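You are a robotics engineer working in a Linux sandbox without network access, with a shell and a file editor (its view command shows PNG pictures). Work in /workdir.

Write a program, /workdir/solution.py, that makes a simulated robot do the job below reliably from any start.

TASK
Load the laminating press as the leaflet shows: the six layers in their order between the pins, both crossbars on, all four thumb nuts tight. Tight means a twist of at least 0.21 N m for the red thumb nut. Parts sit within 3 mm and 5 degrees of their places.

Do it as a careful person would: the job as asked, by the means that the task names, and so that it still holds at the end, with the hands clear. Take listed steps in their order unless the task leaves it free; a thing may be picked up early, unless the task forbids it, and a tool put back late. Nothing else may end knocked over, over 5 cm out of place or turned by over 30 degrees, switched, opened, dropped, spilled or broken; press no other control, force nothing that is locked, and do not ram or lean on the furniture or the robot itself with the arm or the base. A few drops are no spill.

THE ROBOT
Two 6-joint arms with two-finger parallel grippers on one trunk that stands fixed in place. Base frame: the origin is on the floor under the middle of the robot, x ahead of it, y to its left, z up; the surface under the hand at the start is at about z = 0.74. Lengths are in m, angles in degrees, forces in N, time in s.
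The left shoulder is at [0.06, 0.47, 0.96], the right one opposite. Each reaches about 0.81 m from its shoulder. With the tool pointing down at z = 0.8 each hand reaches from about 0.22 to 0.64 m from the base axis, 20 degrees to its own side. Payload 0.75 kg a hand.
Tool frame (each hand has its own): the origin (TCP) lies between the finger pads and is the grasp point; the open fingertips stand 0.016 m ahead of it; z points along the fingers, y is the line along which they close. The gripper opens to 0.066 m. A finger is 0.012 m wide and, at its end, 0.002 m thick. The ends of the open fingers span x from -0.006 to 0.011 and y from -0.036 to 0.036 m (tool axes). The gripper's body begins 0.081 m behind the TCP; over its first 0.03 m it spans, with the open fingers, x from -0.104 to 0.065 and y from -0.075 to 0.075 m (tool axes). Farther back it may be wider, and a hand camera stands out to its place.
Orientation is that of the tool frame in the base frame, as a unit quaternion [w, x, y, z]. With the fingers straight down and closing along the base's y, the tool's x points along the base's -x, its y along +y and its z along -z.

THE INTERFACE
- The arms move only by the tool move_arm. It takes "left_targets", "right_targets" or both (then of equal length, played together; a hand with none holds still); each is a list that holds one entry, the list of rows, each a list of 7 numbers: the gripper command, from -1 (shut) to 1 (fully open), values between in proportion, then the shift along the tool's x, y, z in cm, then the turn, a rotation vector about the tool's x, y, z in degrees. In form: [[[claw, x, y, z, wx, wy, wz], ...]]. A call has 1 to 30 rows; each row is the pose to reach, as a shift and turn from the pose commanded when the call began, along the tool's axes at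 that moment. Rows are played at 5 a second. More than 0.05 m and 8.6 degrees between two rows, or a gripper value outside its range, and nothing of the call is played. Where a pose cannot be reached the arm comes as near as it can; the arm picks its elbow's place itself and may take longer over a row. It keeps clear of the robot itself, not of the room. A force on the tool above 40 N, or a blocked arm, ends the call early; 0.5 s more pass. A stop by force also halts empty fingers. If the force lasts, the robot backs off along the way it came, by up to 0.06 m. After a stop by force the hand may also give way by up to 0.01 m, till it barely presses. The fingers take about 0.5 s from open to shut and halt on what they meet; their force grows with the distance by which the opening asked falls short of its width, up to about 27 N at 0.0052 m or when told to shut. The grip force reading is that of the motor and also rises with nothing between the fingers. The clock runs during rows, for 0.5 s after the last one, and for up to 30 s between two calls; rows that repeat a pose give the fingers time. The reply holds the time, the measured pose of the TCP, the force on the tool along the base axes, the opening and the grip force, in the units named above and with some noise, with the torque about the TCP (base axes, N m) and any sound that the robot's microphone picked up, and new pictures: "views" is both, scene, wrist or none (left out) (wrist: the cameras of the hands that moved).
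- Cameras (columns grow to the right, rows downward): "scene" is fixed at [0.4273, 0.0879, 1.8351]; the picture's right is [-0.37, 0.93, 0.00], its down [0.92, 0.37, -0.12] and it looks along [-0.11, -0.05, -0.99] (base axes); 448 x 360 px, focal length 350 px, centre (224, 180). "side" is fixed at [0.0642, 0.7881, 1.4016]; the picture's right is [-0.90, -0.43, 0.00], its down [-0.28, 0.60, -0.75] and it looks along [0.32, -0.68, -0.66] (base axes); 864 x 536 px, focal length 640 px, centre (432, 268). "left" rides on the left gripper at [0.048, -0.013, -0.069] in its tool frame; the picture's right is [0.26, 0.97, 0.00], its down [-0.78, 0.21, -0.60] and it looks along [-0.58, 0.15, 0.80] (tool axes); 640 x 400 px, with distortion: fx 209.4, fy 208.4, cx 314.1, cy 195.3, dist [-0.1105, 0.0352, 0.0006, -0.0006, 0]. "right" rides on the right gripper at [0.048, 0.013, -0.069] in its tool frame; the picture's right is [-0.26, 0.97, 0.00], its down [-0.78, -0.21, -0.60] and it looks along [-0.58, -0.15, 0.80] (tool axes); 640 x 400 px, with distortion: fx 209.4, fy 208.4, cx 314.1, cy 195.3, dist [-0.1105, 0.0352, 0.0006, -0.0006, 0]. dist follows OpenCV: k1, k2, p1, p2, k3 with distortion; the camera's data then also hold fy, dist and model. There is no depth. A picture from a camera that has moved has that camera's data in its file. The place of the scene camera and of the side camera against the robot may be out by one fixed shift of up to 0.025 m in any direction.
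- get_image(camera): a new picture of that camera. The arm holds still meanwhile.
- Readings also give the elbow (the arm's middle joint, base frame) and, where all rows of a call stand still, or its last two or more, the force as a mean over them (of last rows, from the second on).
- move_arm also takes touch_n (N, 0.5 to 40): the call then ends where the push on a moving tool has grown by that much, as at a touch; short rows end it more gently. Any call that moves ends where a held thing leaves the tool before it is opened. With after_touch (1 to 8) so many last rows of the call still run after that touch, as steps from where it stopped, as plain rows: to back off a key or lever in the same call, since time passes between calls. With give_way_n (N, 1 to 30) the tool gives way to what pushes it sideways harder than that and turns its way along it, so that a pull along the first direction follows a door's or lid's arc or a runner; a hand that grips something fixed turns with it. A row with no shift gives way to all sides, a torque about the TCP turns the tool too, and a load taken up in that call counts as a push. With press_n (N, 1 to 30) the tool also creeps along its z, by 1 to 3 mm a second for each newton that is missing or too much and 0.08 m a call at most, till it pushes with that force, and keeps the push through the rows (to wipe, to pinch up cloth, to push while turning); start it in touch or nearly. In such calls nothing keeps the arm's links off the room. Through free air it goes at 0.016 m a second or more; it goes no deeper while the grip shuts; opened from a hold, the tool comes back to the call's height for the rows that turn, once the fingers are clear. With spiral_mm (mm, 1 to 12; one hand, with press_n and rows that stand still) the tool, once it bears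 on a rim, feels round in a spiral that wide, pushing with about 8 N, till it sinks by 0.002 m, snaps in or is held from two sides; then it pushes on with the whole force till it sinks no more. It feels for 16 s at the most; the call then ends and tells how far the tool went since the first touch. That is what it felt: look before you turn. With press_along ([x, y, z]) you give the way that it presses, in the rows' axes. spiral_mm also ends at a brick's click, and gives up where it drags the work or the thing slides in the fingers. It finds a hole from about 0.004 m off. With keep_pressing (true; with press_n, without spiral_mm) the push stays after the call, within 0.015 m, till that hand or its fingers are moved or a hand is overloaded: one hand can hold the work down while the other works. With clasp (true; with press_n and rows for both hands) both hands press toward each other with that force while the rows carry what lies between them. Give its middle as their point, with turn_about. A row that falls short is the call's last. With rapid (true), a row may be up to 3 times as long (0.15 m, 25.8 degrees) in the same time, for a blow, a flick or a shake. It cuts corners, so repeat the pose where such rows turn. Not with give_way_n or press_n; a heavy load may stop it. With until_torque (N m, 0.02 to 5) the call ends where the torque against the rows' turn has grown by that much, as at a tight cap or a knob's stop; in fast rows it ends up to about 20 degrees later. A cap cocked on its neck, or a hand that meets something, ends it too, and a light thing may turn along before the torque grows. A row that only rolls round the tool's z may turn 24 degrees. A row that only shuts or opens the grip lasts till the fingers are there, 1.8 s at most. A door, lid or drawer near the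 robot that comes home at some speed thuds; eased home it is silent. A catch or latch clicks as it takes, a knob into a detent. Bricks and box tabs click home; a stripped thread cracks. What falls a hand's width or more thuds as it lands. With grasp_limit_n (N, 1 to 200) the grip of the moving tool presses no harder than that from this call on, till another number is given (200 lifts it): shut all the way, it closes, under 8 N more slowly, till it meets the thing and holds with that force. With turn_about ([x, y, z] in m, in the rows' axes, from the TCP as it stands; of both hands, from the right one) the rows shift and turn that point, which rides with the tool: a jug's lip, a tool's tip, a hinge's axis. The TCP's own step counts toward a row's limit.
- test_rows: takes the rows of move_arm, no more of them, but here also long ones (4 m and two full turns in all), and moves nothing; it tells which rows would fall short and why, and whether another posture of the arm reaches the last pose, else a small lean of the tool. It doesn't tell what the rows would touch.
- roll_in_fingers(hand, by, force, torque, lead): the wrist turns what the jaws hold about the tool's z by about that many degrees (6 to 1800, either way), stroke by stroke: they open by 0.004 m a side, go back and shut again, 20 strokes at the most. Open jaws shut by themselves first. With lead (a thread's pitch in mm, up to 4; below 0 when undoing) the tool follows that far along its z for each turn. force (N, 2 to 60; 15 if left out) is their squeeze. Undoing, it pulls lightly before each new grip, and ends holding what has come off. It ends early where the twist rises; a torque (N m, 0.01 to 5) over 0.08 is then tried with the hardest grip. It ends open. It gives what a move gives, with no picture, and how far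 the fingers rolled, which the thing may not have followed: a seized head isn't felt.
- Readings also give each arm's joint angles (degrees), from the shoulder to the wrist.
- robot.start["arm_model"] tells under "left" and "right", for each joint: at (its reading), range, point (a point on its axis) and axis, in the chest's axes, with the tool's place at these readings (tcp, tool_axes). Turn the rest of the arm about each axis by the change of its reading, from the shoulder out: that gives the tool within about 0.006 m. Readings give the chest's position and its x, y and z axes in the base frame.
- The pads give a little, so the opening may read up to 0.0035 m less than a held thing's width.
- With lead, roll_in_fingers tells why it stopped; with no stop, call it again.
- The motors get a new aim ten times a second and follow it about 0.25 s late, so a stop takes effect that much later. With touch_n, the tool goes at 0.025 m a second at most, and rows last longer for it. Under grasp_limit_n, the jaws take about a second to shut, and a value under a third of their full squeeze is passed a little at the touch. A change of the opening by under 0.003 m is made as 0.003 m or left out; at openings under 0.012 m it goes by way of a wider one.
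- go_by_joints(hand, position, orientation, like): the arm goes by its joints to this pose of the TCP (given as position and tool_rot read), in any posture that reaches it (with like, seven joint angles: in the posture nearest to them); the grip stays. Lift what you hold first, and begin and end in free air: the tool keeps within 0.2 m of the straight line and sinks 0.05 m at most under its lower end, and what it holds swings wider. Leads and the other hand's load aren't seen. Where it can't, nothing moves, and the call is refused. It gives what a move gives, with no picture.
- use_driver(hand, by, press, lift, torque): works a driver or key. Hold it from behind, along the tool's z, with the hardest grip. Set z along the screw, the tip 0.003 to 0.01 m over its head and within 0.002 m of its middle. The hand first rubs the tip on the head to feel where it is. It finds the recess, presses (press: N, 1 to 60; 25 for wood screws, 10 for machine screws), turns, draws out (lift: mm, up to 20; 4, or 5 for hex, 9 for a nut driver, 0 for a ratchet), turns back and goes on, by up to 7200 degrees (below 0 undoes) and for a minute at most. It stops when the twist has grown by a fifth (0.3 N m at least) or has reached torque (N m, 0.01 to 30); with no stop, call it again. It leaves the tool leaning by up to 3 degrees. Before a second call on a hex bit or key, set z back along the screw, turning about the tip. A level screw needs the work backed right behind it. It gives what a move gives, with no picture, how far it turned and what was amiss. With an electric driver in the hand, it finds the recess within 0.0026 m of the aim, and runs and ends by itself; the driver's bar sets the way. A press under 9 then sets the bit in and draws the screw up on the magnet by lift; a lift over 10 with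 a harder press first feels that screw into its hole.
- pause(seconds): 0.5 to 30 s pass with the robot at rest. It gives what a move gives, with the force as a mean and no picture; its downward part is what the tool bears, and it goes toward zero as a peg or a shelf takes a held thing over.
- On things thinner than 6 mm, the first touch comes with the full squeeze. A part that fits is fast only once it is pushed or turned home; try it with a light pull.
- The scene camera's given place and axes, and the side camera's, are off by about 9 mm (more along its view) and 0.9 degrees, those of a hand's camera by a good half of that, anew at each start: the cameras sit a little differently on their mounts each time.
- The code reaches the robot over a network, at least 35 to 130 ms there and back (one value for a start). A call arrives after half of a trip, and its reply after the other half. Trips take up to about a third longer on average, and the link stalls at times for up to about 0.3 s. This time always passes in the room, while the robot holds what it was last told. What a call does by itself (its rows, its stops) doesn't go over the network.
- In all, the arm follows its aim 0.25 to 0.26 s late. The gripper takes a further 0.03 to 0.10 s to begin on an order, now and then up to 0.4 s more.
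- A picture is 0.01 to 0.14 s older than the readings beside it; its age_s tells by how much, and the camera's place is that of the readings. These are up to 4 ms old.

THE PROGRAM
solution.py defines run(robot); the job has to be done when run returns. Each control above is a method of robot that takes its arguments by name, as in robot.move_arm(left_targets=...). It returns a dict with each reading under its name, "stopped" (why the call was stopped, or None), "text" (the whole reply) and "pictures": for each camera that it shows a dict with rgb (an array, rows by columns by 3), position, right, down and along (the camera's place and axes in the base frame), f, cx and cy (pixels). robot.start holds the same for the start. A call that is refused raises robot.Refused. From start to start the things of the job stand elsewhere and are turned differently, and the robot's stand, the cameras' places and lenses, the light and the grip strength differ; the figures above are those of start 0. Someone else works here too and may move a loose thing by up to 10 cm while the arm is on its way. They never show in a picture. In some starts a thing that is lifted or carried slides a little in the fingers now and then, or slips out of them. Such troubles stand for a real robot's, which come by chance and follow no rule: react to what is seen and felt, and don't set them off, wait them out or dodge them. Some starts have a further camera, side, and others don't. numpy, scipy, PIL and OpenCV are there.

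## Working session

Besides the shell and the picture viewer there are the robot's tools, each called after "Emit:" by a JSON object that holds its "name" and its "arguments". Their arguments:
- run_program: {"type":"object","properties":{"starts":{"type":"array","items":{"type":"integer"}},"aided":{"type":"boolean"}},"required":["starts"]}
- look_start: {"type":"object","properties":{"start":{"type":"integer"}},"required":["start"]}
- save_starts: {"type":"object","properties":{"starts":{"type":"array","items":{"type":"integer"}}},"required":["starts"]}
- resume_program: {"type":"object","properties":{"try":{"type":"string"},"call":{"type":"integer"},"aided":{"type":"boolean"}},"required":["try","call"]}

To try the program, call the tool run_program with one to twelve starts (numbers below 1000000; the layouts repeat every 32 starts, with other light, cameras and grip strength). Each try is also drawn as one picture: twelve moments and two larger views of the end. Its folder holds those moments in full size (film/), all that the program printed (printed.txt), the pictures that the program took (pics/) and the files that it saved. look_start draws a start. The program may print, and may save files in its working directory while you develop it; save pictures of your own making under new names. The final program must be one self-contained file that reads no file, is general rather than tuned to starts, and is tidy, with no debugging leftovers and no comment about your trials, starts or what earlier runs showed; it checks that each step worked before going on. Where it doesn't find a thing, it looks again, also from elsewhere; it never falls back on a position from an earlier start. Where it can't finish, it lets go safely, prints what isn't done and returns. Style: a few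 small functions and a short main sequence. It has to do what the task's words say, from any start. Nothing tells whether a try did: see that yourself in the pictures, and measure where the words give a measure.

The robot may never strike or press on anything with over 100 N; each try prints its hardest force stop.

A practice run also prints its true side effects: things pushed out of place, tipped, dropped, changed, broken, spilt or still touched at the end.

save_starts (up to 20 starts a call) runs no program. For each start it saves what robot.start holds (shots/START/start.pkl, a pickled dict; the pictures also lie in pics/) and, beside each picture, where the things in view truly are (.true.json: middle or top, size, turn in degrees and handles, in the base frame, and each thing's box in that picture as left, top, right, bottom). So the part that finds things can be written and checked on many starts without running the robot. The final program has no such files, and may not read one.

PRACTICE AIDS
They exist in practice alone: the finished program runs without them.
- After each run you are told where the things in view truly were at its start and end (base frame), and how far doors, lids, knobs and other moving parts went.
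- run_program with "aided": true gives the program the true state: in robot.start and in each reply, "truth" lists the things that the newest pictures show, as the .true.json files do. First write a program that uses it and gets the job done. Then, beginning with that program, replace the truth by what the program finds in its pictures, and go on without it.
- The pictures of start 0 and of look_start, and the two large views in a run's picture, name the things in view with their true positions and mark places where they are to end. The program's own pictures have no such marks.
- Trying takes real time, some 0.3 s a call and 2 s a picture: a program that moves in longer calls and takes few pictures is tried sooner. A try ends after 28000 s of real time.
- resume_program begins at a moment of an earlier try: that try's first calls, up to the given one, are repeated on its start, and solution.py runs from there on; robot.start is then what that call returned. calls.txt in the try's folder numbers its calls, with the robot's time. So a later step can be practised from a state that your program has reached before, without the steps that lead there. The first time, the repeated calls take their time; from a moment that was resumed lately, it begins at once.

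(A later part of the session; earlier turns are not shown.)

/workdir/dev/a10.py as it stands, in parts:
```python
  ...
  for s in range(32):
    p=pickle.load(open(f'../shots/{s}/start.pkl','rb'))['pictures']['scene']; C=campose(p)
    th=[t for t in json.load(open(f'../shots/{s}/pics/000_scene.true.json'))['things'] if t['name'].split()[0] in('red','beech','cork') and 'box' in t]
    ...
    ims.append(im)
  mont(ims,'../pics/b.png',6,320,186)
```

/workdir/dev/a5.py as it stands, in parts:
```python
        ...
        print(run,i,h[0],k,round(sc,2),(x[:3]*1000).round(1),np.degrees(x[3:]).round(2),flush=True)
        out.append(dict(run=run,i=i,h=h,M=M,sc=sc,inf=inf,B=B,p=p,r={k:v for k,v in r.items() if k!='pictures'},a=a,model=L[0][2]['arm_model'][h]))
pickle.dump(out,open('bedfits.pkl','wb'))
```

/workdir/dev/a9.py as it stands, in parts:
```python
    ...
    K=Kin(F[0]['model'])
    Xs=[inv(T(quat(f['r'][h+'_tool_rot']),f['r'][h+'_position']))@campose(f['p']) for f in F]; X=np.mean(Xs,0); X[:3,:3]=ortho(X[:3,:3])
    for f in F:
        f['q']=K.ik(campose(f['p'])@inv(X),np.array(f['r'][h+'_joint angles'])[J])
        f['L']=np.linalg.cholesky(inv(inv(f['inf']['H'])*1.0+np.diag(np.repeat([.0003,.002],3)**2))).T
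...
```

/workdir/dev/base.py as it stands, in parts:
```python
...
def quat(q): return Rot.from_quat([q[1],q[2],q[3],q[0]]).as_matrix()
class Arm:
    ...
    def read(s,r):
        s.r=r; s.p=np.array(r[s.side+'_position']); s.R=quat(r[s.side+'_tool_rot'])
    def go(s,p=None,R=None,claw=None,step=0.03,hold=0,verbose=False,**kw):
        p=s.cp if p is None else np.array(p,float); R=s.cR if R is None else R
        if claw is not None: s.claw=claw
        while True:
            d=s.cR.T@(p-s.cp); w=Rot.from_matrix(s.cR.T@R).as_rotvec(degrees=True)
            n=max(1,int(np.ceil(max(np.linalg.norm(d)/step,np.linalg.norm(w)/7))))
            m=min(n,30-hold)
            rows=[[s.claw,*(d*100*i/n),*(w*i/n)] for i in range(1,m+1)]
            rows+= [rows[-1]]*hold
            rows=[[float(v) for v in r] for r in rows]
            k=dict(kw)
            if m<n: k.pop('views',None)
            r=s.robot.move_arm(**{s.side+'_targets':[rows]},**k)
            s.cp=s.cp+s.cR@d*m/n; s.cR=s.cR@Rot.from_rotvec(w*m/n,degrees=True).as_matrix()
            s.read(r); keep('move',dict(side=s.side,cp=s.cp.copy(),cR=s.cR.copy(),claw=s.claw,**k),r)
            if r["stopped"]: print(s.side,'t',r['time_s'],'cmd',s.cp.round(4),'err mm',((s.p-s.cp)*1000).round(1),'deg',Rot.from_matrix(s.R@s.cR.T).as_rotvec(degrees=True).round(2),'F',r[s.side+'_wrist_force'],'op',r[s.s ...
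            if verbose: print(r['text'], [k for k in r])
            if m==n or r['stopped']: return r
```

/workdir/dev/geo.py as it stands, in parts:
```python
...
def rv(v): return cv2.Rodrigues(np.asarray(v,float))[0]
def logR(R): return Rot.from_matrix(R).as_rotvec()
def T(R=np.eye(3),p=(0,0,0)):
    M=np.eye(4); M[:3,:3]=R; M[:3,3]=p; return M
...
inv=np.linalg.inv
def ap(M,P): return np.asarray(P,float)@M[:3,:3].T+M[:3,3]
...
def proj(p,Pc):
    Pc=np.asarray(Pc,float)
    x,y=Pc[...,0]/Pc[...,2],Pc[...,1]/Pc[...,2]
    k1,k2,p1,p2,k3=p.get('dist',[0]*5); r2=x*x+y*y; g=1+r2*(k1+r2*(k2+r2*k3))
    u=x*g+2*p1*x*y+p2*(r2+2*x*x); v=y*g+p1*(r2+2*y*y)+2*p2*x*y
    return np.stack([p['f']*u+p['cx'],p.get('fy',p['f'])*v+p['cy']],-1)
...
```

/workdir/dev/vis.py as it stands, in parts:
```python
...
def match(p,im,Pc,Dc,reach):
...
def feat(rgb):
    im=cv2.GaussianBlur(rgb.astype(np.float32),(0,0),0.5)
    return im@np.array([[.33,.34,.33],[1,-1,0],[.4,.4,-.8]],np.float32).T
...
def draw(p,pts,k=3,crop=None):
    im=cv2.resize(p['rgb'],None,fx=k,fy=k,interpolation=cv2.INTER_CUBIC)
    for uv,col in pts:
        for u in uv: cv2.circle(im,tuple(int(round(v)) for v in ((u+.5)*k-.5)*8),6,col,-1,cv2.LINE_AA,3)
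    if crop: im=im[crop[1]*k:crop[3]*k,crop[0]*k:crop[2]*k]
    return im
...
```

View /workdir/pics/b.png

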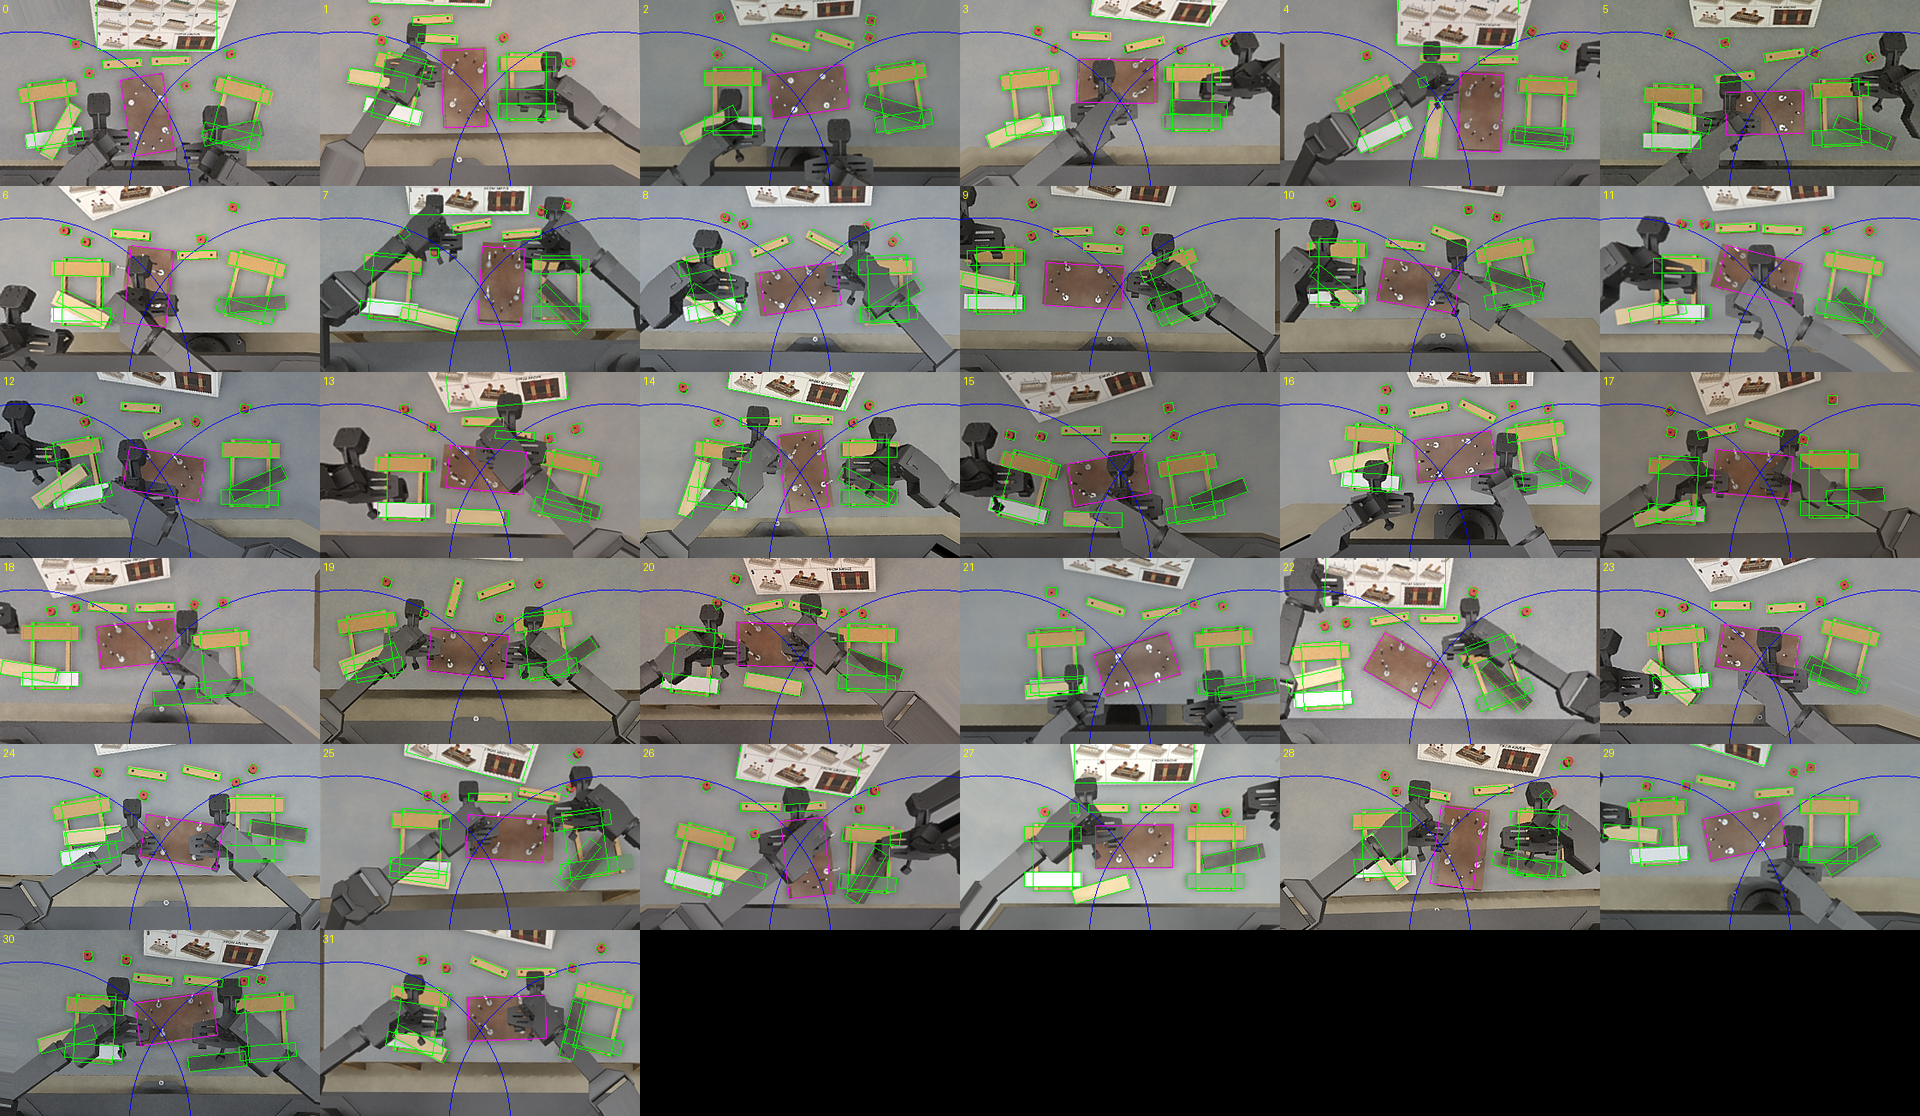

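```bash
cd /workdir/dev; cat > a11.py <<'E'
from vis import *
from scipy.optimize import least_squares
NOM={'left':T(rv(np.radians([-31.14,-24,72.44])),[.048,-.01365,-.0696]),'right':T(rv(np.radians([-25.66,-33.34,100.82])),[.0464,.01213,-.0691])}
MO={(0,'left'):[.4,.4,-4.8,-.3,-.6,-.1],(0,'right'):[4.9,5.4,-4.8,-.5,.1,0],(3,'left'):[-1.7,3,4.5,.3,-.7,0],(3,'right'):[3,4.6,-1.2,0,-.1,0],(9,'left'):[2.1,3.8,-3.5,.6,-.2,-.1],(9,'right'):[6.5,4.6,-3.6,-.4,-.5,0]}
def lines(g,op):
    xa,xb,zt,t0,wa,wb,t1,y0=g; o=[]
    for s in(-1,1):
        y=op/2+y0
        o+=[((xa,s*y,zt),(-xb,s*y,zt),8),((xa,s*(y+t0),zt),(wa,s*(y+t1),-.014),20),((-xb,s*y,zt),(-xb-(wb-xb)*2,s*y,-.044),40)]
    P=np.vstack([np.linspace(a,b,n+2)[1:-1] for a,b,n in o]);D=np.vstack([np.tile(np.subtract(b,a)/n,(n,1)) for a,b,n in o])
    return P,D
V=[]
for s in(0,3,9):
    L=pickle.load(open(f'../runs/005_start{s}/log.pkl','rb'))
    for i in(3,4,5,6,8,15,33,34,35,36,38,45):
        n,a,r=L[i];h=a['side']
        if h in r['pictures']: V.append((list(MO).index((s,h)),h,r[h+'_opening'],r['pictures'][h]))
def mount(h,m): X=NOM[h]; return T(rv(np.radians(m[3:]))@X[:3,:3],X[:3,3]+np.array(m[:3])/1000)
x0=np.r_[[6,6,16,2,11,11,13,0],np.ravel(list(MO.values()))]; x=x0.copy()
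for reach in(12,8,5,3,2,2):
    O=[]
    for k,h,op,p in V:
        M=inv(mount(h,x[8+6*k:14+6*k]));P,D=lines(x[:8]/1000,op);O.append(match(p,feat(p['rgb']),ap(M,P),D@M[:3,:3].T,reach))
    def res(x):
        return np.r_[np.concatenate([((q-proj(p,ap(inv(mount(h,x[8+6*k:14+6*k])),lines(x[:8]/1000,op)[0])))*n).sum(1)*w for (k,h,op,p),(q,n,w,_) in zip(V,O)]),(x-x0)*np.r_[0,0,100,0,0,0,0,0,np.tile([5,5,0,5,5,5],6)],(x[4]-x[5])*10]
    o=least_squares(res,x,loss='cauchy',f_scale=reach/3);x=o.x
print(x[:8].round(2),np.median(np.abs(o.fun)));print((x-x0)[8:].reshape(-1,6).round(2))
ims=[]
for k,h,op,p in (V[3],V[19]):
    ims.append(draw(p,[(proj(p,ap(inv(mount(h,x[8+6*k:14+6*k])),lines(x[:8]/1000,op)[0])),(0,255,0))],2,(80,110,560,400)))
cv2.imwrite('../pics/b.png',np.hstack(ims)[...,::-1])
# analytic arm
Q=[];P=[];S=[]
for s in(0,3,9):
    L=pickle.load(open(f'../runs/005_start{s}/log.pkl','rb'))
    m=L[0][2]['arm_model']['left'];pt=np.array(m['point']);print([np.linalg.norm(a-b).round(4) for a,b in((pt[1],pt[3]),(pt[3],pt[5]),(pt[5],m['tcp']))])
    for n,a,r in L[1:]:
        h=a['side'];Q.append(np.radians(r[h+'_joint angles'])[J]);P.append(T(quat(r[h+'_tool_rot']),r[h+'_position']));S.append(1 if h=='right' else -1)
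def fk(q,s,l):
    A=rv([0,0,s*q[0]])@rv([0,q[1],0]);B=A@rv([0,q[2],0]);C=B@rv([0,0,s*q[3]])@rv([0,q[4],0])@rv([0,0,s*q[5]])
    return T(C,np.array([.06,-s*.47,.96])+A[:,2]*l[0]+B[:,2]*l[1]+C[:,2]*l[2])
o=least_squares(lambda l:np.ravel([fk(q,s,l)[:3,3]-p[:3,3] for q,s,p in zip(Q,S,P)]),[.3,.3,.2]);print(o.x*1000,o.fun.std()*1000,np.degrees(np.std([logR(fk(q,s,o.x)[:3,:3]@p[:3,:3].T) for q,s,p in zip(Q,S,P)])))
E
OMP_NUM_THREADS=1 python3 a11.py
```

```text
[ 5.41  6.09 34.25 -0.96 17.48 12.31 13.46  2.67] 0.14948213604787836
[[ 0.17  3.09 10.75  1.77 -0.14  1.01]
 [-0.24 -4.18  9.   -2.56  0.3  -0.91]
 [ 0.06  1.54 11.58  1.53 -0.41  0.43]
 [ 0.86 -4.47  9.62 -2.34  0.01 -1.03]
 [-0.03  1.8   9.32  1.26 -0.02  0.66]
 [-0.27 -3.95  9.78 -2.3   0.39 -1.1 ]]
[np.float64(0.3058), np.float64(0.3), np.float64(0.1998)]
[np.float64(0.3058), np.float64(0.2999), np.float64(0.1997)]
[np.float64(0.3059), np.float64(0.3), np.float64(0.1997)]
[313.5896 338.8364 225.8334] 18.59320151495389 0.0672768670888399
```

View /workdir/pics/b.png

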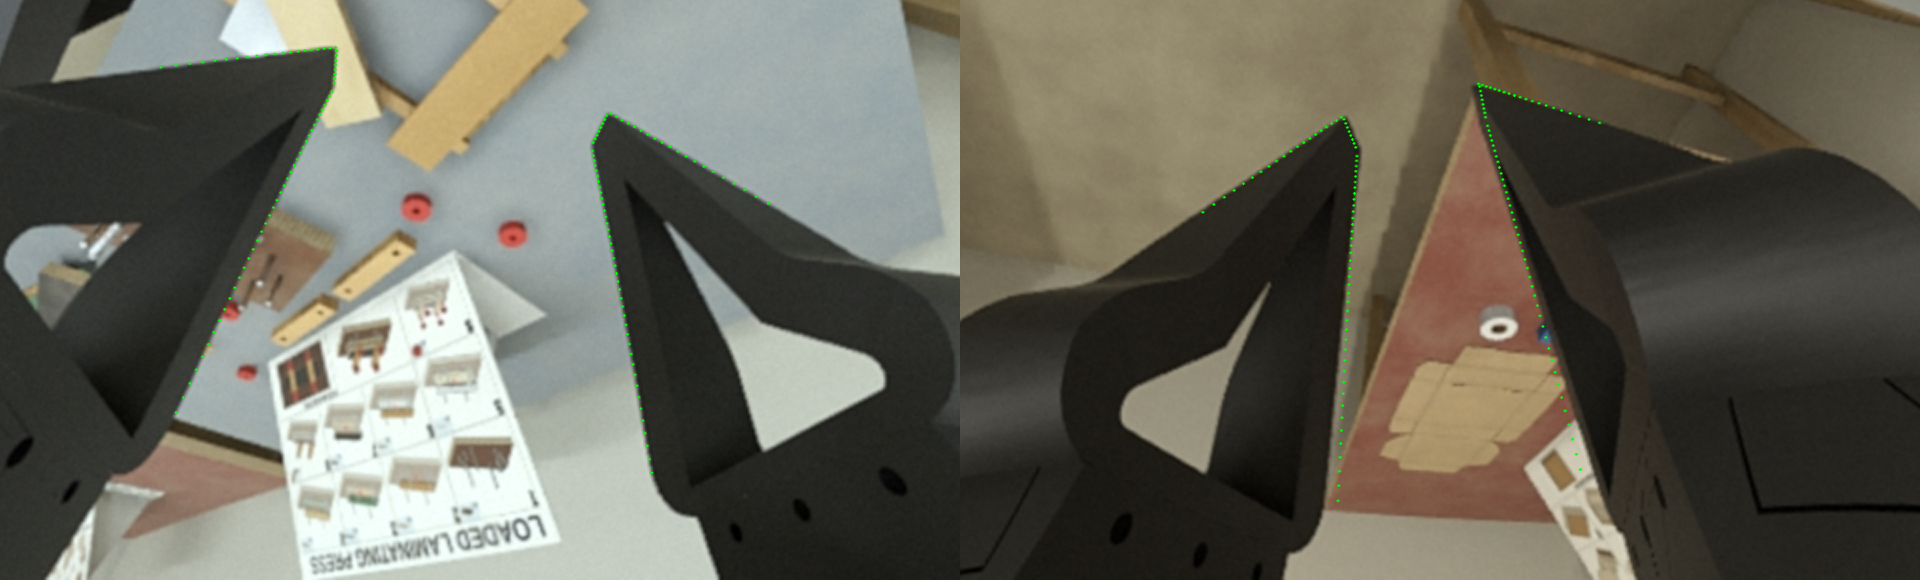

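```bash
cd /workdir/dev; python3 - <<'E'
s=open('a11.py').read()
s=s.replace("xa,xb,zt,t0,wa,wb,t1,y0=g; o=[]","xa,xb,y1,t0,wa,wb,t1,y0=g; o=[]; zt=.016")
s=s.replace("(-xb-(wb-xb)*2,s*y,-.044)","(-xb-(wb-xb)*2,s*(y+y1),-.044)").replace("[6,6,16,2,11,11,13,0]","[6,6,2,1,11,11,13,0]")
s=s.replace("np.r_[0,0,100,0,0,0,0,0,np.tile([5,5,0,5,5,5],6)],(x[4]-x[5])*10","np.r_[0,0,0,0,0,0,0,0,np.tile([10,10,0,20,20,20],6)],(x[4]-x[5])*10")
s=s.replace("np.concatenate([((q-proj","np.concatenate([rob(((q-proj").replace(".sum(1)*w for",".sum(1))*w for").replace("    def res(x):","    rob=lambda r:r/(1+(r/(reach/3))**2)**.4\n    def res(x):").replace(",loss='cauchy',f_scale=reach/3","")
s=s.replace("+A[:,2]*l[0]","+A[:,0]*l[3]+A[:,2]*l[0]").replace("[.3,.3,.2]","[.3,.3,.2,.06]")
open('a11.py','w').write(s)
E
OMP_NUM_THREADS=1 python3 a11.py
```

```text
[ 8.09  2.03  5.96  1.27 13.1  12.74 17.24  0.12] 0.13331096118004898
[[-0.18 -0.16  0.06 -0.05 -0.04  0.19]
 [-0.25  0.02 -0.7  -0.05 -0.05  0.01]
 [-0.32 -0.4   0.3   0.08 -0.07  0.08]
 [ 0.29 -0.29 -0.51  0.08  0.06  0.06]
 [-0.09 -0.36 -1.64 -0.01 -0.03  0.19]
 [-0.19  0.09  0.13  0.04 -0.04 -0.11]]
[np.float64(0.3058), np.float64(0.3), np.float64(0.1998)]
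[np.float64(0.3058), np.float64(0.2999), np.float64(0.1997)]
[np.float64(0.3059), np.float64(0.3), np.float64(0.1997)]
[300.0091 299.9941 199.7344  59.5857] 0.2646944704274661 0.0672768670888399
```

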